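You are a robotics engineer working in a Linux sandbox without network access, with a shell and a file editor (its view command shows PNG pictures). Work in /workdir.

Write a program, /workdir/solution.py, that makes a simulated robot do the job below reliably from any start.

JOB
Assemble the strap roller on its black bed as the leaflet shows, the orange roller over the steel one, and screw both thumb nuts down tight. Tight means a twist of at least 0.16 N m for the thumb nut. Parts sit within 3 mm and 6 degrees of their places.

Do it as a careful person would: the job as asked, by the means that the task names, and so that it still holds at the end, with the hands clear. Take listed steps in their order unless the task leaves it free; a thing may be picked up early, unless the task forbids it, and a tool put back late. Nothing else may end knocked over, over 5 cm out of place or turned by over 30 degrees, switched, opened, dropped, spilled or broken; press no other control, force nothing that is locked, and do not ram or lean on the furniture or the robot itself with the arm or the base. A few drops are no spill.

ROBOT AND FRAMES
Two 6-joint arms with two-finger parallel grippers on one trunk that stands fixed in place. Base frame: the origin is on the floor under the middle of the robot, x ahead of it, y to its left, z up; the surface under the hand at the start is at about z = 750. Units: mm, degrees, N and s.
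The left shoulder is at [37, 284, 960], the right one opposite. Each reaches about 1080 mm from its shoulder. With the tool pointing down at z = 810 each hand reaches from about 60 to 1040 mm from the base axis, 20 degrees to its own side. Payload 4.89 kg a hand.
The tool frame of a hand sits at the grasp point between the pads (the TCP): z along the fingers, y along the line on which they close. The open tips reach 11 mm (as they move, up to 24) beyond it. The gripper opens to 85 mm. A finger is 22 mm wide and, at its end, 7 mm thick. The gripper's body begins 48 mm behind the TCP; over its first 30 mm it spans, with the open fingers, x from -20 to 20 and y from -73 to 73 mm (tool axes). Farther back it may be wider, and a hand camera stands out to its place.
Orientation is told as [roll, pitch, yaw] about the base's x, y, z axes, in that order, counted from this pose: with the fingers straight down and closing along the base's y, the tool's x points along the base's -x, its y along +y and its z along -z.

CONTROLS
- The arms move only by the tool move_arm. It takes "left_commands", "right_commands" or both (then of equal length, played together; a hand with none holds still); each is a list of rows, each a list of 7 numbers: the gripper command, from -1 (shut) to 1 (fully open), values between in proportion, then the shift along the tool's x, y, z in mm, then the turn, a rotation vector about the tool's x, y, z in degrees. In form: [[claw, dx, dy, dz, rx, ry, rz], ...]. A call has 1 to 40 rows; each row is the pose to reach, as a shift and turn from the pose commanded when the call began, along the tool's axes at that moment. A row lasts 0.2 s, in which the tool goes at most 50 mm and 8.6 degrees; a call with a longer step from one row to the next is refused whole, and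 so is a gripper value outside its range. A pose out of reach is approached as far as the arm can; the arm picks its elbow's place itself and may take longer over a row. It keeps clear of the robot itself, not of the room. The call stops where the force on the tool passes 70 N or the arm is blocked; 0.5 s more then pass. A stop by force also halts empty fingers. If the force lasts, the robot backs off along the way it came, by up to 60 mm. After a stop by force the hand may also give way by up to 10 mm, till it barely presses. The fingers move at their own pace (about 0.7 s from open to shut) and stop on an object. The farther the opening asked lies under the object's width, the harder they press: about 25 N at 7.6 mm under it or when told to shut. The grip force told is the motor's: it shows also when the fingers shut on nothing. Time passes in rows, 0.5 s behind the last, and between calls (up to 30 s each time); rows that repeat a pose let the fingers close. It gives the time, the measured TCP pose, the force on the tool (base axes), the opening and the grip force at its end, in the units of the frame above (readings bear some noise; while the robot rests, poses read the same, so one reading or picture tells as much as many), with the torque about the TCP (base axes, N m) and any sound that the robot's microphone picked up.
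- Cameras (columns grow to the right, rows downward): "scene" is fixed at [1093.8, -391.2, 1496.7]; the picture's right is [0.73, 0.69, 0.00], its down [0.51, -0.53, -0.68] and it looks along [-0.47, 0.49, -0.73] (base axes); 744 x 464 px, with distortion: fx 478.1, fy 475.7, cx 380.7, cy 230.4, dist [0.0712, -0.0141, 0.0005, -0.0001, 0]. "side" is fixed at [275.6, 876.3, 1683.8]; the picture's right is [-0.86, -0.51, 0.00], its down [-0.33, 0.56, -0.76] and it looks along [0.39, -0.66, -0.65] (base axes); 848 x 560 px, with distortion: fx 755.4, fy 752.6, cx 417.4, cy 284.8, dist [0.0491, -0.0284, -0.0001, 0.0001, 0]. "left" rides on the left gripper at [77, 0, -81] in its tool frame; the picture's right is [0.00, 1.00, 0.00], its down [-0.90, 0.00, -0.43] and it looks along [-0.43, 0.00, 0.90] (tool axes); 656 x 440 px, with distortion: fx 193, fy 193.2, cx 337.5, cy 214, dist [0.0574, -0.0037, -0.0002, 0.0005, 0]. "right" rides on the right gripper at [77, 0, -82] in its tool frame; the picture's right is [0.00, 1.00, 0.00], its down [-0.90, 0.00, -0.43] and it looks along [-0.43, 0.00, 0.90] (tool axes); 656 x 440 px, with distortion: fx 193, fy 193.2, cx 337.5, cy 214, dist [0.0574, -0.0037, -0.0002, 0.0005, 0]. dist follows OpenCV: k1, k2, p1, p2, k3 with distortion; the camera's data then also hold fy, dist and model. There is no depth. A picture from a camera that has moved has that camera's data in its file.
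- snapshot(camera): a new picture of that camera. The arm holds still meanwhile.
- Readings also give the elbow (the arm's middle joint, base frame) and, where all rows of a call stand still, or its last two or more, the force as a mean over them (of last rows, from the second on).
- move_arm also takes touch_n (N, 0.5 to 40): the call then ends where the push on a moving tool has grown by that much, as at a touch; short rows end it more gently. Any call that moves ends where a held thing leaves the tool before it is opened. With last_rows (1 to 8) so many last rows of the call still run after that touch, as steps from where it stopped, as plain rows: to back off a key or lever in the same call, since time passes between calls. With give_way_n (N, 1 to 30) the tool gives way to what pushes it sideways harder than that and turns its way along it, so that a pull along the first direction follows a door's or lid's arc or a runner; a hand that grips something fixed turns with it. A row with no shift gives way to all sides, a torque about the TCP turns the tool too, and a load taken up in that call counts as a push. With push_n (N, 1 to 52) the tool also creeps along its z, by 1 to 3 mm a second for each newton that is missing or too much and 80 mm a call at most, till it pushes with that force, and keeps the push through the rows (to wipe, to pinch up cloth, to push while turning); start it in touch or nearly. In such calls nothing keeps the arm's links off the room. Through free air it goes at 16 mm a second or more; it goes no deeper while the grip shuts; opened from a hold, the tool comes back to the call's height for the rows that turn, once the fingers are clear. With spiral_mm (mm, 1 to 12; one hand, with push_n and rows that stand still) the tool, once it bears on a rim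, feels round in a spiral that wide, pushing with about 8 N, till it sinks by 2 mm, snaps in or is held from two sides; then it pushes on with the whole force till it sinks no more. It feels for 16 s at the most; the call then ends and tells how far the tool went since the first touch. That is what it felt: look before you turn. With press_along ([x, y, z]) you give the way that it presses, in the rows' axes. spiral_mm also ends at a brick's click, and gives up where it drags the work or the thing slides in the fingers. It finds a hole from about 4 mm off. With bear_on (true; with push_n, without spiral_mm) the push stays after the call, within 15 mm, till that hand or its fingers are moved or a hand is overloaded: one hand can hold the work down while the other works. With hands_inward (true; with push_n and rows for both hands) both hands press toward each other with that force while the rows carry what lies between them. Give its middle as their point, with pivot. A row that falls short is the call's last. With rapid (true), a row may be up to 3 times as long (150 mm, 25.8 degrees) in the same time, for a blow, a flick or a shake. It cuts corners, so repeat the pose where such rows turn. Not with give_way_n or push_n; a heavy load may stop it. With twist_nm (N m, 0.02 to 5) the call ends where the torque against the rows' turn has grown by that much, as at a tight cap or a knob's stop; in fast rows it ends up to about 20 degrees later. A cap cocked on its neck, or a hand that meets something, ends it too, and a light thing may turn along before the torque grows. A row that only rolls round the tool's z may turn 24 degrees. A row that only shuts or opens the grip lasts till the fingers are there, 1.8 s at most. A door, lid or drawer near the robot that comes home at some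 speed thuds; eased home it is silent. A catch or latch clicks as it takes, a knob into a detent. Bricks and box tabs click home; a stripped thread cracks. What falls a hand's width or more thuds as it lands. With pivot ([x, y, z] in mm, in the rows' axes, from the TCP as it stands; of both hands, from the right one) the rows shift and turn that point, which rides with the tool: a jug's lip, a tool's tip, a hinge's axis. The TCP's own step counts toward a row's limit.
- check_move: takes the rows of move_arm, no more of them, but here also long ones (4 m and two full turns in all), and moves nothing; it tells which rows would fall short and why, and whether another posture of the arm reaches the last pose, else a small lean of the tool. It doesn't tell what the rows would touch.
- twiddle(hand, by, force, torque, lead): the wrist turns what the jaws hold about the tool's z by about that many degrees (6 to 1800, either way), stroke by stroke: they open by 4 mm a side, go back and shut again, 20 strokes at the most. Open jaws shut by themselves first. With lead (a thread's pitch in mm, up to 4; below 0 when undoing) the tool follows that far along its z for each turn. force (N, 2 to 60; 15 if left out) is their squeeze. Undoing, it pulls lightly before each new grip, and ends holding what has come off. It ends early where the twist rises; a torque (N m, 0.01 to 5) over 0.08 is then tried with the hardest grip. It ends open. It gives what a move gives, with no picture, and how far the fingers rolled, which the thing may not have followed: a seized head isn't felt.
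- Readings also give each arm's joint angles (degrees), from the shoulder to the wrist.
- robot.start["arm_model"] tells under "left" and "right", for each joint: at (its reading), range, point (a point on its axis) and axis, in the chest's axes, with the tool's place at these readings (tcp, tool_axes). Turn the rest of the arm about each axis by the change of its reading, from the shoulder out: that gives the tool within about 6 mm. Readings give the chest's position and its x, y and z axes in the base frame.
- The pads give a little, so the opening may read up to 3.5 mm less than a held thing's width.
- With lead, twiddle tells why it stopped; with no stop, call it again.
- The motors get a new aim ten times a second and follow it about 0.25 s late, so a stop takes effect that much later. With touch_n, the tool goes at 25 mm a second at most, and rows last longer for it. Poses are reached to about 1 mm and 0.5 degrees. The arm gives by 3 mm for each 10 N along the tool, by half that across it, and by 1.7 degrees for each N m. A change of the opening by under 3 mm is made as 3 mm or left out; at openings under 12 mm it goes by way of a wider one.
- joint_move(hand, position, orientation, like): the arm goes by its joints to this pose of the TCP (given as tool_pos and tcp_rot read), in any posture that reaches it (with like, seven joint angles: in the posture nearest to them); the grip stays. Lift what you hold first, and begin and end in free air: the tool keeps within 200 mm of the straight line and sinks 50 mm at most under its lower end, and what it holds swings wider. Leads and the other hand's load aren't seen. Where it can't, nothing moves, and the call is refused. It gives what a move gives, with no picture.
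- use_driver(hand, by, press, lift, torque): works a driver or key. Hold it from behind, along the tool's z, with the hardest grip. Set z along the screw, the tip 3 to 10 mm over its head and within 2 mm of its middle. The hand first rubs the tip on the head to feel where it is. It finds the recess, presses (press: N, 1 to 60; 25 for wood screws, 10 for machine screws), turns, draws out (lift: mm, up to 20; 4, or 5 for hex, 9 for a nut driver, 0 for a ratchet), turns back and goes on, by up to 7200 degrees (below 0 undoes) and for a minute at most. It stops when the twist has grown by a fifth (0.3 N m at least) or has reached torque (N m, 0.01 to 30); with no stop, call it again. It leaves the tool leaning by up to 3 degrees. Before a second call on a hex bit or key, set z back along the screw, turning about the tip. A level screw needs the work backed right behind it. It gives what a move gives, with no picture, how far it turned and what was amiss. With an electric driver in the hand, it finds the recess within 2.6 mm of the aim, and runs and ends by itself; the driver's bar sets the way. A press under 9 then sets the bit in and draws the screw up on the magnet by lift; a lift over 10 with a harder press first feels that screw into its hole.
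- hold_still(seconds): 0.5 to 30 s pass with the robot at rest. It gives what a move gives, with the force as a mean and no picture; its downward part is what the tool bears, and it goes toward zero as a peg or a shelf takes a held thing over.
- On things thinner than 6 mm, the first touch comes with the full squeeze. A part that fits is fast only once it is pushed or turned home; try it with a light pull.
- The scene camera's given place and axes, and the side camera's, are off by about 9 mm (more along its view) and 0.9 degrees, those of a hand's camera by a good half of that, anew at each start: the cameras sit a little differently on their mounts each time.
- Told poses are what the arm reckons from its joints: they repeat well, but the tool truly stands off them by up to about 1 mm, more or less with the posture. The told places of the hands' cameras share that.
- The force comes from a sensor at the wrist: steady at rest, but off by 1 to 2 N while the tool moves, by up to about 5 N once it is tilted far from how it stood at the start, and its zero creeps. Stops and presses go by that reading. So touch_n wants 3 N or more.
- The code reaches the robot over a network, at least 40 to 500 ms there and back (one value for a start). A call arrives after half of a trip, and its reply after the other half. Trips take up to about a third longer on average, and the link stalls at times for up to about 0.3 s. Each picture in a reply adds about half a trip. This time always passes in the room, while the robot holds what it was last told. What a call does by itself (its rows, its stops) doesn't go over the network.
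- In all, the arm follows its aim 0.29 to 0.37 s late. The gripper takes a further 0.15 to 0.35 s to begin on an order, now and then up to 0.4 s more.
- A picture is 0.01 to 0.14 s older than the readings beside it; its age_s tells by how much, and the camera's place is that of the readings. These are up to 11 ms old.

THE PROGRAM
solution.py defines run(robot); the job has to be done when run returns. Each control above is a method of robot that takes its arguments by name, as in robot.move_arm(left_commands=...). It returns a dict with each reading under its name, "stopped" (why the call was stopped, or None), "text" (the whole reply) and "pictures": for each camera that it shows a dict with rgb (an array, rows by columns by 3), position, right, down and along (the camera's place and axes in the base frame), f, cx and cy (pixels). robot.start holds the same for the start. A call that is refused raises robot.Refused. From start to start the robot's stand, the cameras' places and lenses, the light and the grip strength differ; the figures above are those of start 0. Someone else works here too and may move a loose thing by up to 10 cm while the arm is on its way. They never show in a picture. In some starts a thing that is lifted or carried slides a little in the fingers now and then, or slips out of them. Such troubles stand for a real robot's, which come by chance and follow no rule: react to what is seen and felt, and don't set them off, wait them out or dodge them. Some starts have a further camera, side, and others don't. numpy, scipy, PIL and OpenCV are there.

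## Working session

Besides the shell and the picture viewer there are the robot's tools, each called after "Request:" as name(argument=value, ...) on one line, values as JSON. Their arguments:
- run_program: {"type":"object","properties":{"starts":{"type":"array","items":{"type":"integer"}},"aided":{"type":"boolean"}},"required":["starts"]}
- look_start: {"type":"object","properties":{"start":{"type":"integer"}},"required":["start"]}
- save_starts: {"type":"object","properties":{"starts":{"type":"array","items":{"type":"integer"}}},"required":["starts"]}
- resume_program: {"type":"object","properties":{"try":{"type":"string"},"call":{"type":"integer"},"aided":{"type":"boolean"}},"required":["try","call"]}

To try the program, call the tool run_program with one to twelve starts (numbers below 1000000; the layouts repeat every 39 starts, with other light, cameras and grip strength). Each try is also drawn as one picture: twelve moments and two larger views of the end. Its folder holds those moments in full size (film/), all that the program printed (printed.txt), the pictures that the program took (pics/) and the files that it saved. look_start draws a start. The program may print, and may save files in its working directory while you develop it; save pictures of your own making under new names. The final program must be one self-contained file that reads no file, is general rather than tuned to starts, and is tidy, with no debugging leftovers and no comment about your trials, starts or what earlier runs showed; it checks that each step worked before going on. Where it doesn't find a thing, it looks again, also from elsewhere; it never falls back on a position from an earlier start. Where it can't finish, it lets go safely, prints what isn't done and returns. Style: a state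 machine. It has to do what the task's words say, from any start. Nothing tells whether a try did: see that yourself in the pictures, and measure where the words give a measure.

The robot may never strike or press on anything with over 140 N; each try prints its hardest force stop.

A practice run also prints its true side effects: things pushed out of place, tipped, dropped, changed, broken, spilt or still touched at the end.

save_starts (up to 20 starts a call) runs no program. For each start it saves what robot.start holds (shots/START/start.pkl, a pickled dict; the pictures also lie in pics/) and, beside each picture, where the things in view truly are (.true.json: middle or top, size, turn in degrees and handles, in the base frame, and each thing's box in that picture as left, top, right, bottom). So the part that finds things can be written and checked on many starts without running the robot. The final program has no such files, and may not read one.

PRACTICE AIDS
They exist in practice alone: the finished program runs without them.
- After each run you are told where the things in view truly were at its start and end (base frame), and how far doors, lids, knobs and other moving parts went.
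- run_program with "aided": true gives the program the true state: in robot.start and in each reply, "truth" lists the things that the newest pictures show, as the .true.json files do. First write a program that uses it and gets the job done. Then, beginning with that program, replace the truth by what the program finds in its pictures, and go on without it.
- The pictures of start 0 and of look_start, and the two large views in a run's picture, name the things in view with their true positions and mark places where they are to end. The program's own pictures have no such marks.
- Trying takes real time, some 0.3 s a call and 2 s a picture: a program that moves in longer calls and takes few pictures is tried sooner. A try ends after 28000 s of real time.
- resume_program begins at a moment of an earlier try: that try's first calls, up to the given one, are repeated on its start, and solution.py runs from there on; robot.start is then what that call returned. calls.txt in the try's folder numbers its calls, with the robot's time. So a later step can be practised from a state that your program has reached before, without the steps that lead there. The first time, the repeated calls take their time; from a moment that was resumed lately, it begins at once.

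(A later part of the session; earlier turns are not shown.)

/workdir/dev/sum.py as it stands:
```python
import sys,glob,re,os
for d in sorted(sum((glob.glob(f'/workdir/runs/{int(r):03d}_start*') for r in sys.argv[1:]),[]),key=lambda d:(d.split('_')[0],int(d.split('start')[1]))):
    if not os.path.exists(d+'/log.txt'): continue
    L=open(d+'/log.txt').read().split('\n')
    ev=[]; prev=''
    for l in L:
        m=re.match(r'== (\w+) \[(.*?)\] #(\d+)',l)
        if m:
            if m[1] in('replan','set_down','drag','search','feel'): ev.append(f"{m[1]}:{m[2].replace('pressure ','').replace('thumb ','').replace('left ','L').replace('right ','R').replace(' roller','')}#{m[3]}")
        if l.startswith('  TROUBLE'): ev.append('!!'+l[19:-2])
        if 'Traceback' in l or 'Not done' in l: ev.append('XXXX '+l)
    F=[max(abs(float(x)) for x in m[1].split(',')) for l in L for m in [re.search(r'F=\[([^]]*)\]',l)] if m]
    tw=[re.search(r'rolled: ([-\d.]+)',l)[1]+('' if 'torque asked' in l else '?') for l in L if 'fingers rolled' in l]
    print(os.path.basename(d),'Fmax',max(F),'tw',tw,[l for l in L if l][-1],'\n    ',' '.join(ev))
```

```bash
cd /workdir && python3 dev/sum.py 25 2>&1 | tail -60; cat build.sh; ls src; wc -l src/*
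```

```text
025_start30 Fmax 9.4 tw ['448.0', '435.0', '1.0'] Done. 
     !!the part has left the fingers search:Lnut#190 search:Lnut#224 search:Lnut#250
025_start32 Fmax 8.0 tw ['439.0', '550.0', '20.0'] Done. 
     feel:Lcheek#61 feel:Rcheek#85 search:Lnut#202
025_start35 Fmax 5.2 tw ['422.0', '448.0', '20.0'] Done. 
     search:Lnut#194
025_start39 Fmax 4.5 tw ['397.0', '439.0', '34.0'] Done. 
     replan:Lcheek#57 feel:Lcheek#64 search:Lpad#151 !!the part has left the fingers search:Lnut#207 !!the part has left the fingers search:Lnut#236
025_start48 Fmax 8.9 tw ['434.0', '501.0', '51.0'] Done. 
     feel:Lcheek#61 !!the part is not home search:orange#132 !!the part has left the fingers search:Rpad#169 search:Lnut#240 !!the fingers did not close on the part search:Lnut#258 search:Lnut#283 search:Rnut#356
025_start55 Fmax 7.9 tw ['446.0', '436.0', '20.0'] Done. 
     feel:Lcheek#61 search:Lpad#146 search:Lnut#206
025_start57 Fmax 4.5 tw ['383.0', '444.0', '18.0'] Done. 
     replan:steel#97 !!the part has left the fingers search:Lpad#134 search:Lpad#156 search:Lpad#181
025_start60 Fmax 7.2 tw ['523.0', '738.0?', '19.0', '1.0'] Done. 
     replan:Lcheek#57 replan:Rcheek#80 replan:steel#105 search:Rpad#174 search:Lnut#217 search:Rnut#272 !!the part is not home search:Rnut#324
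025_start61 Fmax 4.3 tw ['446.0', '447.0', '41.0'] Done. 
     search:Lpad#142 search:Lnut#201
025_start62 Fmax 4.9 tw ['423.0', '449.0', '20.0'] Done. 
     feel:steel#104 search:Lpad#145 search:Lnut#208
025_start63 Fmax 10.0 tw ['369.0', '591.0', '18.0'] Done. 
     search:Lpad#143 search:Lnut#203
025_start64 Fmax 6.7 tw ['449.0', '433.0', '16.0'] Done. 
     feel:Rcheek#81 search:Lpad#147 search:Lnut#207 !!the fingers did not close on the part search:Lnut#225 search:Lnut#268 search:Rnut#340
#!/bin/bash
# build.sh [dev [extra.py]]
cd /workdir; cat src/p[0-9]*.py > solution.py
if [ "$1" = dev ]; then cat dev/trace.py >> solution.py; [ -n "$2" ] && cat "$2" >> solution.py; fi
python3 -c "exec(open('solution.py').read())" && wc -l solution.py
p1_geo.py
p2_models.py
p3_vision.py
p4_hand.py
p5_plan.py
p6_room.py
p7_job.py
   203 src/p1_geo.py
   291 src/p2_models.py
   446 src/p3_vision.py
   200 src/p4_hand.py
   304 src/p5_plan.py
   227 src/p6_room.py
   368 src/p7_job.py
  2039 total
```

```bash
cd /workdir && cat dev/show.sh; cat runs/025_start48/printed.txt | cut -c1-200 | sed -n 1,400p | grep -n -i -E "!!|state|search|part" | head -80
```

```text
#!/bin/bash
# show.sh RUN[_START] [from [to]] : compact log
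r=${1%%_*}; s=${1#*_}; [ "$s" = "$1" ] && s='*'
f=$(ls -d /workdir/runs/$(printf %03d $r)_start$s | head -1)/log.txt
sed -n "${2:-1},${3:-99999}p" $f | grep -v "TRUTH \(orange p\|cream\|roller bed\)" | sed -E "s/ T=\[[^]]*\]//; s/\{'touch_n': ([0-9.]+)\}/tn\1/; s/stopped in row ([0-9]+) \((left|right) hand\):/row\1/; s/ +/ /g; s/, /,/g; s/(left|right) joints allow a turn about the tool's z of/spin/" | cut -c1-${W:-210}
```

```bash
cd /workdir && cat src/p7_job.py
```

```text
# ---------------------------------------------------------------- the job

TOUCH = 5.0          # N
TIGHTENING = 0.26    # N m
SEATED = 4.5         # a part that hangs on a rim or a pin lies twice as far off its seat, or more
SPIRALS = 2          # searches by feel before the part is lifted and measured anew
PATIENCE = 20        # plans and troubles in one step before the job is given up


class Job:
    """The state machine. Each state is a method that returns the next."""

    def __init__(self, robot):
        self.robot, self.room, self.todo = robot, Room(robot), list(STEPS)
        self.part = self.transfer = None
        self.sought = set()
        self.surveyed = self.tight = False
        self.tries = self.spirals = self.setbacks = 0

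    def run(self):
        state = self.survey
        while state and self.tries < PATIENCE + 5:
            try:
                state = state()
            except Exception as trouble:   # a refused call or any other fault must not leave the hands in the work
                print(f"{self.step.name}: {trouble}")
                self.tries += 1
                state = self.recover
        print("Not done: " + ", ".join(step.name for step in dict.fromkeys(self.todo)) if self.todo else "Done.")

    @property
    def step(self):
        return (self.todo or STEPS[-1:])[0]

    @property
    def hand(self):
        return self.transfer.hand

    def cheeks(self):
        return [part for part in self.room.parts if any(part.step is CHEEK_STEPS[side] for side in self.step.slots)]

    @property
    def seat(self):
        """The step's seat, shifted by the play of the cheeks whose slots lead to it."""
        mouth = [0, -11, 37]
        shifts = [apply(cheek.pose, mouth) - apply(cheek.step.seat, mouth) for cheek in self.cheeks()] or [np.zeros(3)]
        return self.room.bed.pose @ shifted(self.step.seat, np.mean(shifts, 0) * [1, 1, 0])

    @property
    def entry(self):
        """How far above its target the part first meets something."""
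        return self.step.entry if self.transfer.to_seat else 0.0

    @property
    def height(self):
        """How far above its target the hand has the part."""
        return apply(self.hand.tool, inverse(self.transfer.grip)[:3, 3])[2] - self.transfer.target[2, 3]

    @property
    def threaded(self):
        return self.part.kind is NUT and self.transfer.to_seat

    def above_target(self, height):
        return raised(self.transfer.target @ self.transfer.grip, height)

    def offset_of(self, part):
        """How far a part is beside its seat, and how far above it."""
        offset = part.place()[:3, 3] - self.seat[:3, 3]
        return np.linalg.norm(offset[:2]), offset[2]

    def lift_for(self, part):
        """How far a part has to rise to come free: a part in or near its seat must leave its guides."""
        beside, above = self.offset_of(part)
        return max(LIFT, self.step.entry + 8 - max(above, 0)) if beside < 15 else LIFT

    def plan(self, part):
        room, lift = self.room, self.lift_for(part)
        return plan_transfer(part, self.step, self.seat, room.hands, room.board.pose, room.obstacles(part), lift)

    def slack_at(self, tool):
        """The widest opening beyond the part's width that leaves the hand as much room as it can have."""
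        width, obstacles = self.transfer.width, self.room.obstacles(self.part)
        gaps = {slack: min(6.0, clearance(self.hand, tool, width, 0, obstacles, slack)) for slack in (SLACK, 10, 16)}
        return max(slack for slack, gap in gaps.items() if gap >= gaps[SLACK] - 0.5)

    def reach_in(self, tool):
        """Moves the open fingers along their way in, as far as the given pose."""
        hand = self.hand
        way = [place for place in way_out(hand, tool) if apply(inverse(hand.tool), place[:3, 3])[2] > 10]
        hand.follow([*way, tool], 4.0, touch_n=TOUCH)
        if np.linalg.norm(hand.tool[:3, 3] - tool[:3, 3]) > 3:
            raise Trouble("the fingers met something on their way in")

    def accept(self):
        """Ends the step if the part was seen in its seat, and tells whether it was."""
        part, seat = self.part, self.seat
        if part.pose is None or part.kind is not self.step.kind:
            return False
        if part.kind is NUT:
            seated = self.tight and np.hypot(*self.offset_of(part)) < SEATED
        else:
            seated = mismatch(part.kind, part.pose, seat) < SEATED
            part.pose = nearest_alike(part.kind, seat, part.pose[:3, :3]) if seated else part.pose
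        if seated:
            part.hand_over(base=self.room.bed)
            part.step, self.tries, self.tight = self.todo.pop(0), 0, False
        return seated

    # The states

    def survey(self):
        """Finds the bed, calibrates the cameras on it, and finds the parts."""
        self.room.find_bed()
        self.room.find_parts(self.room.calibrate())
        self.surveyed = True
        return self.choose

    def choose(self):
        """Decides what comes next: to search for a missing part, or to fetch the one that the leaflet asks for."""
        parts, step = self.room.parts, self.step
        self.transfer, self.tries = None, self.tries + 1
        if not self.todo or self.tries > PATIENCE:
            return self.finish
        for part in parts:
            if part.step is step:   # a step that comes a second time takes its part up again
                part.hand_over()
                part.step = None
            if part.pose is None and (part.kind is step.kind or part not in self.sought):
                self.part = part
                return self.search
        loose = [part for part in parts if part.kind is step.kind and part.step is None]
        for part in sorted(loose, key=lambda part: self.offset_of(part)[0]):
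            self.part, self.transfer = part, self.plan(part)
            if self.transfer:
                return self.approach
        return self.drag

    def drag(self):
        """Draws a part that offers no useful grip into the open, with the shut fingers on its top."""
        room, part = self.room, self.part
        plan, obstacles = plan_drag(part, room.hands, room.board.pose, room.obstacles(part)), room.obstacles()
        part.go_missing()
        if plan is None:
            raise Trouble("the fingers cannot get at the part")
        hand, tool, shift = plan
        room.travel(hand, raised(tool, LIFT), 0.0, obstacles)
        if hand.follow([raised(tool, -6)], 2.5, touch_n=TOUCH):
            hand.follow([shifted(hand.aim, shift)], 3.0, push_n=7.0, press_along=hand.downward)
        hand.follow([hand.within_reach(raised(hand.aim, 50))], 12.0)
        return self.choose

    def search(self):
        """Looks for a missing part, which may also have fallen into its seat. The second vain search ends the job."""
        due = self.part.kind is self.step.kind
        heights = [0.0, self.step.last_rim, THREAD_START, self.step.entry] if due else []
        if self.room.search(self.part, [raised(self.seat, height) for height in heights]):
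            self.accept()
        elif self.part in self.sought:
            print(f"{self.step.name}: the part is nowhere to be seen")
            return self.finish
        else:
            self.sought.add(self.part)
        return self.choose

    def approach(self):
        """Goes to the start of the way in, and makes sure from there that the part lies where it is thought to."""
        room, hand, part, transfer = self.room, self.hand, self.part, self.transfer
        tool = transfer.source @ transfer.grip
        room.travel(hand, way_out(hand, tool)[-1], transfer.width + self.slack_at(tool))
        view = hand.look()
        room.confirm(part, view)
        if room.review(view) or part.pose is None or mismatch(part.kind, part.pose, transfer.source) > 5:
            return self.choose
        part.pose = transfer.source = nearest_alike(part.kind, part.pose, transfer.source[:3, :3])
        tool = transfer.source @ transfer.grip
        hand.follow(way_out(hand, tool)[-1:], 8.0, transfer.width + self.slack_at(tool))
        return self.make_room

    def make_room(self):
        """Where the leaflet overhangs the way in, the back of a finger eases it aside by a few millimetres."""
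        hand, tool, opening = self.hand, self.transfer.source @ self.transfer.grip, self.hand.asked
        edge = LEAFLET_EDGE.at(self.room.board.pose)
        back = next(back for back in range(99) if hand.body(backed(tool, back), opening).gap(edge) > 1.5)
        if back > 2:
            beside = backed(tool, back)
            self.reach_in(beside)
            hand.set_fingers(opening + 12)
            hand.follow([beside @ pose(6.5 * Y * np.sign(tool[:3, 1] @ self.room.board.pose[:3, 0])), beside], 2.0)
            hand.set_fingers(opening)
        return self.grasp

    def grasp(self):
        """Takes the part and lifts it. A nut that is on its stud already stays there."""
        hand, part, transfer = self.hand, self.part, self.transfer
        self.reach_in(transfer.source @ transfer.grip)
        hand.set_fingers(0.0)
        if not -3.5 < hand.opening - transfer.width < 2:
            raise Trouble("the fingers did not close on the part")
        lift, (beside, above) = self.lift_for(part), self.offset_of(part)
        self.setbacks = 0
        part.hand_over(hand)
        part.pose[1, 3] = inverse(transfer.grip)[1, 3]
        if self.threaded and beside < SEATED and above < THREAD_START + 3:
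            transfer.grip, transfer.target = inverse(part.pose), raised(part.place(), -above)
            return self.lower
        if hand.follow([raised(hand.aim, lift)], 5.0, touch_n=15.0):
            part.hand_over()
            raise Trouble("the part is stuck")
        return self.carry

    def carry(self):
        """Brings the part beside its target, so that the camera sees both."""
        hand, part, obstacles = self.hand, self.part, self.room.obstacles()
        body = Boxes.join([hand_body(round(hand.opening)), part.kind.shape.body.at(part.pose)])
        for higher, aside in product((16, 36, 56), (40, 20, 0)):
            above = self.above_target(self.entry + higher)
            tool = hand.within_reach(shifted(above, -aside * unit(above[:3, 0] * [1, 1, 0])))
            way = [shifted(above, share * (tool - above)[:3, 3]) for share in np.linspace(1, 0, 6)]
            gaps = [body.at(station).gap(obstacles) for station in way]
            edges = apply(part.place(tool), part.kind.shape.points[::5])
            hidden = obstacles.hides(apply(tool, hand.mount[:3, 3]), edges, 3.0).any()
            if gaps[0] > 6 and min(gaps) > min(5, gaps[-1] - 1) and not hidden:
                break
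        self.room.travel(hand, tool)
        return self.align

    def align(self):
        """Measures the part and its target in one picture, and holds the part right above the target."""
        room, hand, part, transfer = self.room, self.hand, self.part, self.transfer
        view = hand.look()
        if not room.measure_held(view):
            room.go(hand, shifted(hand.aim, 30 * Z + 40 * hand.inward(hand.aim)))
            view = hand.look()
            if not room.measure_held(view):
                return self.set_down
        if mismatch(part.kind, inverse(transfer.grip), part.pose) > 4:
            return self.replan
        if transfer.to_seat:
            if not room.track_bed(view):
                room.look_for_bed(hand)
                return self.replan
            fit([view], room.things, {room.bed: SLIDING / 3, **{cheek: IN_ITS_SEAT for cheek in self.cheeks()}})
            if mismatch(part.kind, self.seat, transfer.target) > 10:
                return self.replan
            transfer.target = nearest_alike(part.kind, self.seat, transfer.target[:3, :3])
        transfer.grip, self.spirals = inverse(part.pose), 0
        level = max(self.entry + 14, self.height)
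        hand.follow([hand.within_reach(self.above_target(level)), self.above_target(self.entry + 4)], 10.0)
        hand.settle(self.above_target(self.entry + 4))
        return self.lower

    def replan(self):
        """Plans anew for a part that has shifted in the fingers, or for a bed that has moved."""
        self.tries += 1
        transfer = self.plan(self.part) if self.tries <= PATIENCE else None
        if transfer is None:
            return self.set_down
        self.transfer = transfer
        return self.carry

    def lower(self):
        """Lowers the part by touch, for as long as it makes way."""
        start, bottom = self.height, THREAD_START if self.threaded else 0.0
        self.hand.follow([raised(self.hand.aim, -max(start - bottom + 4, 2.0))], 1.8, touch_n=TOUCH)
        if bottom + 2 < self.height < start - 2:
            return self.lower
        if self.transfer.to_seat and self.height > self.step.last_rim - 3:
            return self.feel
        if self.transfer.to_seat and self.height < -2.2:
            raise Trouble("the part has swung in the fingers")
        return self.run_down if self.threaded else self.release

    def feel(self):
        """Feels for the opening when the part bears on a rim, and sets the part straight again."""
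        hand = self.hand
        if self.spirals == SPIRALS:
            raise Trouble("the part does not go in")
        self.spirals += 1
        hand.play([hand.aim] * 2, push_n=9.0, spiral_mm=1.0 + self.spirals, press_along=hand.downward)
        straight = self.above_target(self.height + 1.0)
        straight[:2, 3] += (self.part.place() - self.transfer.target)[:2, 3] / 2
        hand.follow([straight], 8.0)
        return self.lower

    def run_down(self):
        """Spins the nut down to a little above its seat, in strokes as long as the wrist allows."""
        hand = self.hand
        self.part.hand_over()
        to_go = (min(self.height, THREAD_START) - 2.0) / PITCH * 360
        while True:
            stroke = 30 * (max(0.0, min(to_go, WRIST_LIMIT + hand.reach(hand.aim)[1])) // 30)
            to_go = 0.0 if hand.roll(stroke, 23.5, stroke / 360 * PITCH, twist_nm=0.12) else to_go - stroke
            hand.set_fingers(self.transfer.width + 9)
            hand.roll(30 * np.ceil((hand.reach(hand.aim)[1] - (WRIST_LIMIT if to_go >= 30 else 0)) / 30), 23.5)
            if to_go < 30:
                return self.tighten
            hand.set_fingers(0.0)

    def tighten(self):
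        """Turns the nut until it takes the torque. It counts as tight only if it does so down at its seat."""
        took_torque = self.hand.tighten(min(1800.0, 720 + max(self.height, 0.0) / PITCH * 360), TIGHTENING)
        self.tight = took_torque and self.height < SEATED
        self.part.pose = raised(self.transfer.target, 0.0 if self.tight else max(self.height, 0.0))
        return self.release

    def release(self):
        """Lets go and withdraws. A part that was put down for a new grip is measured afresh."""
        hand = self.hand
        self.part.hand_over()
        hand.set_fingers(self.transfer.width + min(10.0, self.slack_at(hand.tool)))
        hand.follow(way_out(hand, hand.aim), 12.0)
        if self.transfer.to_seat:
            return self.check
        self.part.go_missing()
        return self.choose

    def check(self):
        """Looks at the part that was let go; it counts as mounted only where it is seen in its seat."""
        room, part, view = self.room, self.part, self.hand.look()
        room.track_bed(view)
        room.confirm(part, view, ANY_WAY / 6, 0.1)
        if self.accept():
            fit([view], room.things, {part: IN_ITS_SEAT})
        elif part.pose is not None:
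            raise Trouble("the part is not home")
        return self.choose

    def recover(self):
        """Takes the hand out of its tight spot. A part that was let go, or fails twice in one grip, is taken anew."""
        if not self.surveyed:
            return self.survey if self.tries < 3 else self.finish
        if self.transfer is None:
            return self.choose
        hand, part = self.hand, self.part
        if hand.held:
            self.setbacks += 1
            hand.follow([hand.within_reach(raised(hand.aim, self.lift_for(part)))], 5.0, touch_n=15.0)
            return self.carry if self.setbacks < 2 and self.tries <= PATIENCE else self.set_down
        if part.pose is not None and part.step is None:
            part.go_missing()
        opening, self.transfer = max(hand.opening, self.transfer.width + SLACK), None
        hand.set_fingers(opening)
        hand.follow(way_out(hand, hand.aim), 12.0)
        return self.choose

    def set_down(self):
        """Puts the part down just as it hangs: on a free spot of the board, or right below if it cannot get there."""
        room, hand, part, transfer = self.room, self.hand, self.part, self.transfer
        turn = part.place()[:3, :3]
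        transfer.grip, transfer.to_seat = inverse(part.pose), False
        for spot in free_spots(room.board.pose, room.obstacles(), [hand.tool[:3, 3]]):
            transfer.target = pose(spot - (part.kind.shape.points @ turn[2]).min() * Z, turn)
            if self.setbacks < 4 and hand.reaches(self.above_target(LIFT)):
                room.travel(hand, self.above_target(LIFT))
                break
        hand.follow([raised(hand.aim, -self.height - BOARD_THICK - 10)], 2.5, touch_n=TOUCH)
        return self.release

    def finish(self):
        """Takes both hands clear of the work."""
        for hand in self.room.hands:
            self.room.park(hand)


def run(robot):
    Job(robot).run()
```

```bash
cd /workdir && grep -n -E "!!|STATE|>>" runs/025_start60/log.txt | cut -c1-160 | tail -70; cat runs/025_start60/printed.txt | head
```

```text
(no output)
```

```bash
cd /workdir && head -c 1500 runs/025_start60/log.txt; cat dev/sum.py
```

```text
== survey [left cheek] #0 t=0
    #1 t=2.4 move r n=8  p=[430.2, -379.8, 1100.2] r=[0.0, -0.1, -0.1] F=[0.2, -0.1, 0.4] T=[0.01, 0.03, 0.0] o=85.1 
    #2 t=4.2 move l n=5  p=[600.0, 80.1, 1043.9] r=[-0.1, -15.0, 0.2] F=[-0.8, 0.2, -0.4] T=[-0.03, -0.13, 0.01] o=85.1 
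    #4 pic 1 left [600.0, 80.1, 1043.8] [-0.6, -0.1, -0.2]
      best bed of 5 ev=0.77 [858.65   5.8  767.06   0.01   0.03   0.24] 
    #5 t=8.7 move l n=8  p=[797.3, 5.1, 949.9] r=[-0.1, -24.8, 0.1] F=[-1.6, 0.4, 0.2] T=[-0.09, -0.24, -0.04] o=85.1 
    #7 pic 2 left [797.1, 5.1, 950.2] [-1.3, 0.5, 0.3]
      best bed of 5 ev=0.76 [864.31   5.08 765.84  -0.02   0.05   0.31] d=[ 5.66 -0.72 -8.16 -0.02  0.05  0.07]
    #8 t=14.2 move l n=16  p=[854.9, 7.7, 955.2] r=[-3.4, 1.9, 90.0] F=[-0.1, 0.0, -0.2] T=[0.01, -0.02, 0.0] o=85.1 
    #10 pic 3 left [855.0, 7.8, 955.7] [0.1, -0.2, -0.7]
      best bed of 5 ev=0.78 [859.33   6.98 773.53  -0.04   0.05   0.12] d=[-3.19  1.43 -0.25 -0.04  0.05 -0.05]
    #11 t=19.6 move l n=15  p=[846.9, 19.3, 972.9] r=[-5.4, -2.7, -0.4] F=[-0.4, -0.2, -0.7] T=[0.03, -0.04, -0.02] o=85.1 
    #13 pic 4 left [846.9, 19.5, 972.8] [-0.3, -0.6, -0.6]
      best bed of 5 ev=0.77 [859.27   4.93 773.82   0.01   0.     0.33] d=[-0.9   0.12  0.28  0.02 -0.    0.38]
    #14 t=25.4 move l n=17  p=[850.7, 8.9, 955.0] r=[3.5, -1.8, -90.2] F=[-0.1, -0.2, -0.4] T=[0.01, -0.03, 0.01] o=85.1 
    #16 pic 5 left [850.7, 9.0, 955.1] [0.0, -0.1, -0.2]
      best bed of 5 ev=0.78 [859.94   5.14 774.04   import sys,glob,re,os
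for d in sorted(sum((glob.glob(f'/workdir/runs/{int(r):03d}_start*') for r in sys.argv[1:]),[]),key=lambda d:(d.split('_')[0],int(d.split('start')[1]))):
    if not os.path.exists(d+'/log.txt'): continue
    L=open(d+'/log.txt').read().split('\n')
    ev=[]; prev=''
    for l in L:
        m=re.match(r'== (\w+) \[(.*?)\] #(\d+)',l)
        if m:
            if m[1] in('replan','set_down','drag','search','feel'): ev.append(f"{m[1]}:{m[2].replace('pressure ','').replace('thumb ','').replace('left ','L').replace('right ','R').replace(' roller','')}#{m[3]}")
        if l.startswith('  TROUBLE'): ev.append('!!'+l[19:-2])
        if 'Traceback' in l or 'Not done' in l: ev.append('XXXX '+l)
    F=[max(abs(float(x)) for x in m[1].split(',')) for l in L for m in [re.search(r'F=\[([^]]*)\]',l)] if m]
    tw=[re.search(r'rolled: ([-\d.]+)',l)[1]+('' if 'torque asked' in l else '?') for l in L if 'fingers rolled' in l]
    print(os.path.basename(d),'Fmax',max(F),'tw',tw,[l for l in L if l][-1],'\n    ',' '.join(ev))
```

```bash
cd /workdir && n=$(grep -n "== search \[right thumb nut\] #272" runs/025_start60/log.txt | cut -d: -f1); W=260 dev/show.sh 25_60 $n | head -150
```

```text
== search [right thumb nut] #272 t=649.5
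 #273 t=654.7 move r n=20 p=[826.6,-376.6,894.1] r=[0.1,-9.8,99.9] F=[-1.0,-0.1,-0.1] o=85.1 
 #275 pic 51 right [826.8,-376.7,894.0] [-0.9,0.1,-0.5]
 #276 t=660.3 move r n=17 p=[813.6,-372.5,893.1] r=[-0.1,-19.9,0.2] F=[-0.4,0.6,0.2] o=85.1 
 #278 pic 52 right [813.5,-372.6,892.9] [-0.6,0.9,-0.1]
 #279 t=665.9 move r n=17 p=[833.5,-376.6,894.0] r=[0.1,-10.0,-100.1] F=[-0.2,-0.3,-1.1] o=85.1 
 #281 pic 53 right [833.5,-376.6,894.1] [-0.2,-0.5,-0.2]
 best guide of 10 ev=0.20 [ 816.89 -328.54 786.75 0.11 90.01 -0.17] 
 best guide of 0 none
 best guide of 3 ev=0.70 [ 830.72 -312.84 797.06 -0.44 -0.26 -90.87] 
== choose [right thumb nut] #281 t=667.0
 PLAN right thumb nut right w29.0 cost 4.2 lean 3 3 seat=True target [871.67 -56.63 909.76 0.09 0.03 119.43] 0.1s
== approach [right thumb nut] #281 t=667.0
 #282 t=675.4 move r n=15 p=[914.2,-384.5,859.2] r=[-0.2,-2.9,-15.0] F=[-0.6,-0.2,-0.3] o=45.2 
 #284 pic 54 right [914.2,-384.5,859.1] [-1.1,0.1,-0.5]
 best nut of 3 ev=0.75 [ 917.58 -385.3 781.71 -0. 0.02 15.94] d=[-0. 0.11 -0.04 -0. -0. 0.72]
 best nut of 1 ev=0.75 [ 917.57 -385.29 781.7 -0. 0.02 16.04] d=[-0. 0.01 -0. -0. -0. 0.1 ]
 #285 t=677.8 move r n=1 p=[914.2,-384.5,859.0] r=[-0.2,-2.9,-13.9] F=[-1.3,0.2,-0.1] o=45.2 
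== make_room [right thumb nut] #285 t=677.8
== grasp [right thumb nut] #285 t=677.8
 #286 t=681.5 move r n=14 tn5.0 p=[916.6,-385.6,804.3] r=[-0.2,-2.9,-13.9] F=[-1.2,-0.3,0.3] o=45.2 
 #287 t=683.6 move r n=2 p=[916.6,-385.6,804.3] r=[-0.2,-3.0,-13.9] F=[-0.9,0.3,-0.1] o=27.5 
 #288 t=685.4 move r n=5 tn15.0 p=[916.4,-385.8,829.0] r=[-0.2,-3.0,-13.9] F=[-1.1,0.2,-1.3] o=27.5 
== carry [right thumb nut] #288 t=685.4
 #289 t=690.9 move r n=23 p=[879.6,-50.0,963.1] r=[-0.1,-3.0,29.2] F=[-0.7,-0.7,-1.3] o=27.5 
== align [right thumb nut] #289 t=690.9
 #291 pic 55 right [879.6,-50.1,963.2] [-0.6,-0.6,-1.3]
 best nut of 1 ev=0.61 [ -0.01 0.11 25.77 -125.58 -125.63 3.94] d=[-0.32 0.11 3.16 0.02 0.41 -0.13]
 best nut of 3 ev=0.63 [ -2.12 0.24 28.49 -126.71 -126.89 1.47] d=[-2.43 0.24 5.88 -0.01 -1.88 -0.07]
 best bed of 1 ev=0.69 [860.23 5.02 773.52 -0.01 0.16 -0.27] d=[ 0.15 0.5 0.23 -0.02 0.08 0.3 ]
 #292 t=694.0 move r n=3 p=[870.8,-57.2,955.9] r=[-0.1,-3.0,29.7] F=[-1.1,0.0,-0.6] o=27.5 
 #293 t=695.0 move r n=1 p=[870.8,-57.2,955.7] r=[-0.1,-3.0,29.7] F=[-1.1,-0.2,-0.3] o=27.5 
 settled err [-0.26 -0.32 -0.05 -0.16 0.23 -0.04]
== lower [right thumb nut] #293 t=695.0
 #294 t=697.7 move r n=9 tn5.0 p=[871.3,-57.0,944.4] r=[-0.1,-3.1,29.7] F=[-0.9,0.5,-0.7] o=27.5 row9 TOUCH
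 height 8.65 off [ 0.17 -0.17 8.65 -0.11 0.14 -0.04]
== run_down [right thumb nut] #294 t=697.7
 #295 t=700.1 move r n=8 {'twist_nm': 0.12} p=[871.4,-56.9,943.9] r=[0.1,3.4,-150.2] F=[-1.5,0.1,-0.1] o=27.5 
 #296 t=701.6 move r n=2 p=[871.4,-57.0,943.9] r=[0.1,3.4,-150.1] F=[-0.9,0.2,-0.2] o=38.3 
 #297 t=705.4 move r n=15 p=[871.5,-57.0,944.0] r=[-1.2,2.8,179.8] F=[-1.2,-0.1,-0.7] o=38.3 
 #298 t=707.0 move r n=2 p=[871.6,-56.9,943.9] r=[-1.1,2.9,179.8] F=[-0.7,-0.1,-0.5] o=29.5 
 #299 t=710.8 move r n=15 {'twist_nm': 0.12} p=[871.1,-57.1,942.9] r=[0.1,3.1,-150.4] F=[-5.2,0.8,-0.2] o=27.5 
 #300 t=712.4 move r n=2 p=[871.2,-57.0,942.8] r=[0.2,3.1,-150.5] F=[-0.9,-0.2,-0.4] o=38.3 
 #301 t=716.2 move r n=15 p=[871.3,-57.0,942.6] r=[-1.6,3.0,179.8] F=[-1.3,-0.4,-0.2] o=38.3 
 #302 t=717.9 move r n=2 p=[871.5,-57.0,942.5] r=[-1.5,3.0,179.7] F=[-0.8,0.3,-0.5] o=29.5 
 #303 t=721.7 move r n=15 {'twist_nm': 0.12} p=[871.4,-57.0,941.8] r=[0.1,3.3,-150.1] F=[-1.1,-0.4,-0.1] o=27.5 
 #304 t=723.3 move r n=2 p=[871.3,-57.0,941.8] r=[0.0,3.3,-150.1] F=[-1.0,-0.4,-0.6] o=38.3 
 #305 t=727.1 move r n=15 p=[871.3,-57.0,941.6] r=[-1.5,2.8,-180.0] F=[-0.7,0.2,-0.4] o=38.3 
 #306 t=728.9 move r n=2 p=[871.3,-57.0,941.5] r=[-1.4,2.9,180.0] F=[0.3,1.0,-0.8] o=29.5 
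 #307 t=733.0 move r n=15 {'twist_nm': 0.12} p=[871.4,-57.2,940.4] r=[-0.1,3.2,-150.4] F=[-7.2,-0.2,1.2] o=27.5 
 #308 t=734.4 move r n=2 p=[871.7,-57.2,940.6] r=[-0.1,3.2,-150.4] F=[-1.1,-0.5,-0.6] o=38.3 
 #309 t=738.3 move r n=15 p=[871.4,-57.5,940.6] r=[-1.5,2.8,179.8] F=[-0.7,-0.5,-0.9] o=38.3 
 #310 t=739.9 move r n=2 p=[871.6,-57.1,940.6] r=[-1.5,2.9,179.9] F=[-0.5,1.0,-0.4] o=29.5 
 #311 t=743.8 move r n=15 {'twist_nm': 0.12} p=[871.2,-57.0,939.6] r=[0.3,3.2,-150.2] F=[-0.9,-0.1,-0.9] o=27.5 
 #312 t=745.3 move r n=2 p=[871.3,-57.0,939.6] r=[0.3,3.2,-150.2] F=[-1.1,-0.2,-1.1] o=38.3 
 #313 t=749.1 move r n=15 p=[871.7,-56.8,939.5] r=[-1.4,3.1,-180.0] F=[-0.7,-0.5,-0.8] o=38.3 
 #314 t=750.7 move r n=2 p=[871.7,-57.0,939.9] r=[-1.3,3.1,179.9] F=[-0.6,-1.3,-0.5] o=29.5 
 #315 t=753.3 move r n=9 {'twist_nm': 0.12} p=[871.4,-57.0,938.8] r=[2.5,-1.7,-30.1] F=[-0.4,0.3,-0.5] o=28.1 
 #316 t=754.9 move r n=2 p=[871.3,-57.0,938.8] r=[2.6,-1.7,-30.1] F=[-1.0,-0.1,-0.7] o=38.3 
 #317 t=756.0 move r n=2 p=[871.4,-56.9,938.8] r=[1.4,-2.7,-0.2] F=[-1.3,-0.4,-0.1] o=38.3 
 height 3.05 off [ 0.17 -0.17 8.65 -0.11 0.14 -0.04]
== tighten [right thumb nut] #317 t=756.0
 #318 t=831.5 twid r n=0 {'by': 1597.77,'lead': 1.25,'torque': 0.26} p=[871.4,-57.4,938.9] r=[3.0,-1.7,-28.9] F=[-0.7,-0.8,-0.5] o=44.8 
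 TEXT fingers rolled: 738.0 | strokes: 9
 height 3.16 off [0. 0. 3.16 0. 0. 0. ]
== release [right thumb nut] #318 t=831.5
 #319 t=832.9 move r n=2 p=[871.4,-57.4,938.9] r=[3.0,-1.7,-28.9] F=[-0.8,-0.7,-0.7] o=38.9 
 #320 t=834.9 move r n=6 p=[868.5,-59.2,994.4] r=[3.0,-1.7,-28.9] F=[-0.9,-0.4,-0.9] o=38.9 
== check [right thumb nut] #320 t=834.9
 #322 pic 56 right [868.6,-59.3,994.2] [-1.0,-0.4,-0.7]
 best bed of 1 ev=0.66 [860.37 4.6 773.39 -0.03 0.11 -0.58] d=[ 0.18 -0.37 -0.16 -0.02 -0.07 -0.3 ]
 best nut of 3 ev=0.72 [871.64 -56.37 912.33 -0.03 0.18 129.63] d=[-0.68 -0.29 -0.85 -0.11 -0.13 9.91]
 TROUBLE Trouble('the part is not home')
right thumb nut: the part is not home
== recover [right thumb nut] #322 t=836.1
 #323 t=837.7 move r n=2 p=[868.6,-59.3,994.3] r=[3.0,-1.7,-28.9] F=[-1.0,-0.2,-1.0] o=38.9 
 #324 t=839.6 move r n=6 p=[854.6,-65.5,1049.7] r=[3.1,-1.7,-28.9] F=[-0.5,-0.6,-0.7] o=38.9 
== choose [right thumb nut] #324 t=839.6
== search [right thumb nut] #324 t=839.6
 #325 t=844.9 move r n=22 p=[861.0,-49.4,992.3] r=[-4.1,-11.1,100.9] F=[-1.9,-0.3,0.0] o=85.1 
 #327 pic 57 right [860.9,-49.5,992.4] [-1.3,-0.3,0.0]
 #328 t=850.5 move r n=17 p=[866.8,-52.8,992.8] r=[0.1,-19.9,0.0] F=[-1.1,-0.4,-0.1] o=85.1 
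 #330 pic 58 right [866.8,-52.8,993.2] [-1.1,-0.3,0.1]
 #331 t=856.1 move r n=17 p=[863.4,-70.9,991.3] r=[7.0,-5.6,-100.7] F=[-0.3,0.0,-0.3] o=85.1 
 #333 pic 59 right [863.4,-70.8,991.4] [-0.3,-0.4,-0.2]
 best nut of 10 ev=0.09 [901.87 -98.54 787.71 89.93 -3.5 -3.52] 
 best nut of 4 ev=0.71 [872.03 -56.38 911.2 0.56 0.22 1.49] 
 best nut of 2 ev=0.22 [ 861.16 -54.89 929.54 -112.28 -61.78 105.81] 
== choose [right thumb nut] #333 t=857.2
 PLAN right thumb nut right w29.0 cost 4.5 lean 3 3 seat=True target [872.01 -56.45 909.9 -0.08 0.09 -60.58] 0.1s
== approach [right thumb nut] #333 t=857.2
 #334 t=866.4 move r n=22 p=[869.0,-59.3,988.1] r=[0.4,-2.9,31.4] F=[-0.7,-0.6,-0.1] o=45.2 
 #336 pic 60 right [868.8,-59.2,988.3] [-1.2,-0.6,0.1]
 best nut of 3 ev=0.71 [871.71 -56.64 911.16 0.55 0.24 5.86] d=[-0.32 -0.26 -0.04 -0.01 -0. 4.37]
 #337 t=868.9 move r n=1 p=[868.9,-59.1,988.4] r=[0.4,-3.0,35.9] F=[-0.8,-0.6,-0.2] o=45.2 
== make_room [right thumb nut] #337 t=868.9
== grasp [right thumb nut] #337 t=868.9
 #338 t=872.5 move r n=14 tn5.0 p=[870.9,-57.6,934.1] r=[0.4,-3.0,35.9] F=[-0.7,-0.6,0.1] o=45.2 
 #339 t=874.0 move r n=2 p=[870.9,-57.4,934.1] r=[0.5,-3.0,35.7] F=[-1.0,0.0,0.1] o=28.8 
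== lower [right thumb nut] #339 t=874.0
 #340 t=875.2 move r n=2 tn5.0 p=[871.0,-57.4,933.8] r=[0.4,-3.0,35.6] F=[-0.5,0.0,3.0] o=28.8 
 height 0.96 off [ 0.12 -0.03 0.96 -0.08 -0.06 -0.11]
== run_down [right thumb nut] #340 t=875.2
 #341 t=876.2 move r n=1 {'twist_nm': 0.12} p=[871.2,-57.2,933.4] r=[0.5,-3.0,35.6] F=[1.4,-0.1,2.0] o=28.8 
 #342 t=877.8 move r n=2 p=[871.2,-57.3,931.9] r=[0.4,-3.0,36.1] F=[-0.6,-0.8,-0.4] o=38.0 
 #343 t=879.0 move r n=2 p=[870.9,-57.2,931.2] r=[2.1,-2.5,5.8] F=[-0.7,-0.4,0.5] o=38.0 
 height -1.63 off [ 0.12 -0.03 0.96 -0.08 -0.06 -0.11]
== tighten [right thumb nut] #343 t=879.0
 #344 t=892.2 twid r n=0 {'by': 720.0,'lead': 1.25,'torque': 0.26} p=[870.7,-57.1,932.2] r=[2.0,-1.4,-17.6] F=[-0.8,-0.8,-0.3] o=45.5 the twist at the wrist rose to the torque asked for
 TEXT fingers rolled: 19.0 | strokes: 2 | stopped: the twist at the wrist rose to the torque asked for
 height -0.65 off [0. 0. 0. 0. 0. 0.]
== release [right thumb nut] #344 t=892.2
 #345 t=893.8 move r n=2 p=[870.7,-57.1,932.2] r=[2.0,-1.4,-17.6] F=[-0.7,-0.6,-0.4] o=39.6 
 #346 t=895.8 move r n=6 p=[868.6,-58.6,987.3] r=[2.0,-1.4,-17.6] F=[-0.9,-0.5,-0.9] o=39.6 
== check [right thumb nut] #346 t=895.8
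 #348 pic 61 right [868.6,-58.6,987.1] [-0.7,-0.5,-0.9]
 best bed of 1 ev=0.63 [860.15 4.81 773.4 -0.02 0.1 -0.66] d=[-0.21 0.2 0.01 0.01 -0.01 -0.07]
 best nut of 3 ev=0.73 [872.35 -56.61 910.13 0.37 0.13 -54.02] d=[ 0.67 -0.01 0.24 -0.16 -0.32 0.12]
 CHECK right thumb nut off [ 0.36 -0.16 0.23 0.4 -0.19 6.62] seated True
== choose [left thumb nut] #348 t=897.0
 PLAN left thumb nut left w29.0 cost 3.1 lean 0 0 seat=True target [873.09 65.71 909.86 0.06 0.09 89.34] 0.1s
== approach [left thumb nut] #348 t=897.0
 #349 t=901.5 move r n=16 p=[430.0,-380.3,1098.7] r=[0.1,0.0,-0.2] F=[-0.3,-0.5,-0.8] o=39.6 
 #350 t=905.5 move l n=15 p=[864.8,68.7,988.1] r=[0.2,-0.1,-10.4] F=[0.1,0.2,-0.8] o=44.8 
 #352 pic 62 left [864.9,69.0,988.5] [0.2,-0.1,-0.8]
 best nut of 3 ev=0.69 [873.03 65.59 910.56 -0.09 -0.26 109.34] d=[ 0.27 -0.24 0.04 -0. -0. -0.23]
 best nut of 1 ev=0.69 [873.02 65.59 910.56 -0.09 -0.26 109.27] d=[-0. 0. 0. -0. -0. -0.07]
 #353 t=908.0 move l n=1 p=[864.9,69.0,988.4] r=[0.1,-0.1,-10.4] F=[0.2,0.0,-1.0] o=44.8 
== make_room [left thumb nut] #353 t=908.0
== grasp [left thumb nut] #353 t=908.0
 #354 t=911.8 move l n=15 tn5.0 p=[872.7,65.4,934.1] r=[0.1,-0.1,-10.4] F=[0.4,-0.1,-1.4] o=44.5 
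 #355 t=913.7 move l n=2 p=[872.9,65.9,932.7] r=[0.2,0.0,-10.3] F=[1.4,0.6,-1.0] o=29.2 
== lower [left thumb nut] #355 t=913.7
 #356 t=914.9 move l n=2 tn5.0 p=[872.9,65.9,932.7] r=[0.2,-0.1,-10.3] F=[1.5,0.9,1.3] o=29.2 
 height 0.7 off [ 0.04 -0.01 0.7 -0.02 -0.1 -0. ]
== run_down [left thumb nut] #356 t=914.9
 #357 t=915.9 move l n=1 {'twist_nm': 0.12} p=[872.9,65.9,932.7] r=[0.2,-0.1,-10.3] F=[1.3,0.7,1.5] o=29.2 
 #358 t=917.5 move l n=2 p=[872.8,65.8,931.9] r=[0.2,-0.1,-10.8] F=[0.6,-0.1,-0.6] o=38.3 
 #359 t=918.7 move l n=2 p=[872.8,65.7,931.9] r=[0.1,-0.1,-40.6] F=[0.5,0.4,-0.7] o=38.3 
 height -0.1 off [ 0.04 -0.01 0.7 -0.02 -0.1 -0. ]
== tighten [left thumb nut] #359 t=918.7
 #360 t=931.3 twid l n=0 {'by': 720.0,'lead': 1.25,'torque': 0.26} p=[872.4,65.7,932.0] r=[0.0,0.0,-47.4] F=[0.7,0.1,-0.9] o=43.2 the twist at the wrist rose to the torque asked for
 TEXT fingers rolled: 1.0 | strokes: 2 | stopped: the twist at the wrist rose to the torque asked for
 height 0.0 off [0. 0. 0. 0. 0. 0.]
== release [left thumb nut] #360 t=931.3
 #361 t=932.7 move l n=2 p=[872.4,65.7,932.0] r=[0.0,0.0,-47.4] F=[0.7,0.2,-1.0] o=39.2 
 #362 t=934.7 move l n=6 p=[864.4,69.2,986.8] r=[0.0,0.0,-47.4] F=[-0.3,-0.2,-1.5] o=39.2 
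== check [left thumb nut] #362 t=934.7
 #364 pic 63 left [864.4,69.1,986.8] [-0.4,0.1,-1.7]
 best bed of 1 ev=0.69 [859.74 4.28 773.29 0.01 0.08 -0.79] d=[-0.42 -0.53 -0.11 0.03 -0.02 -0.14]
```

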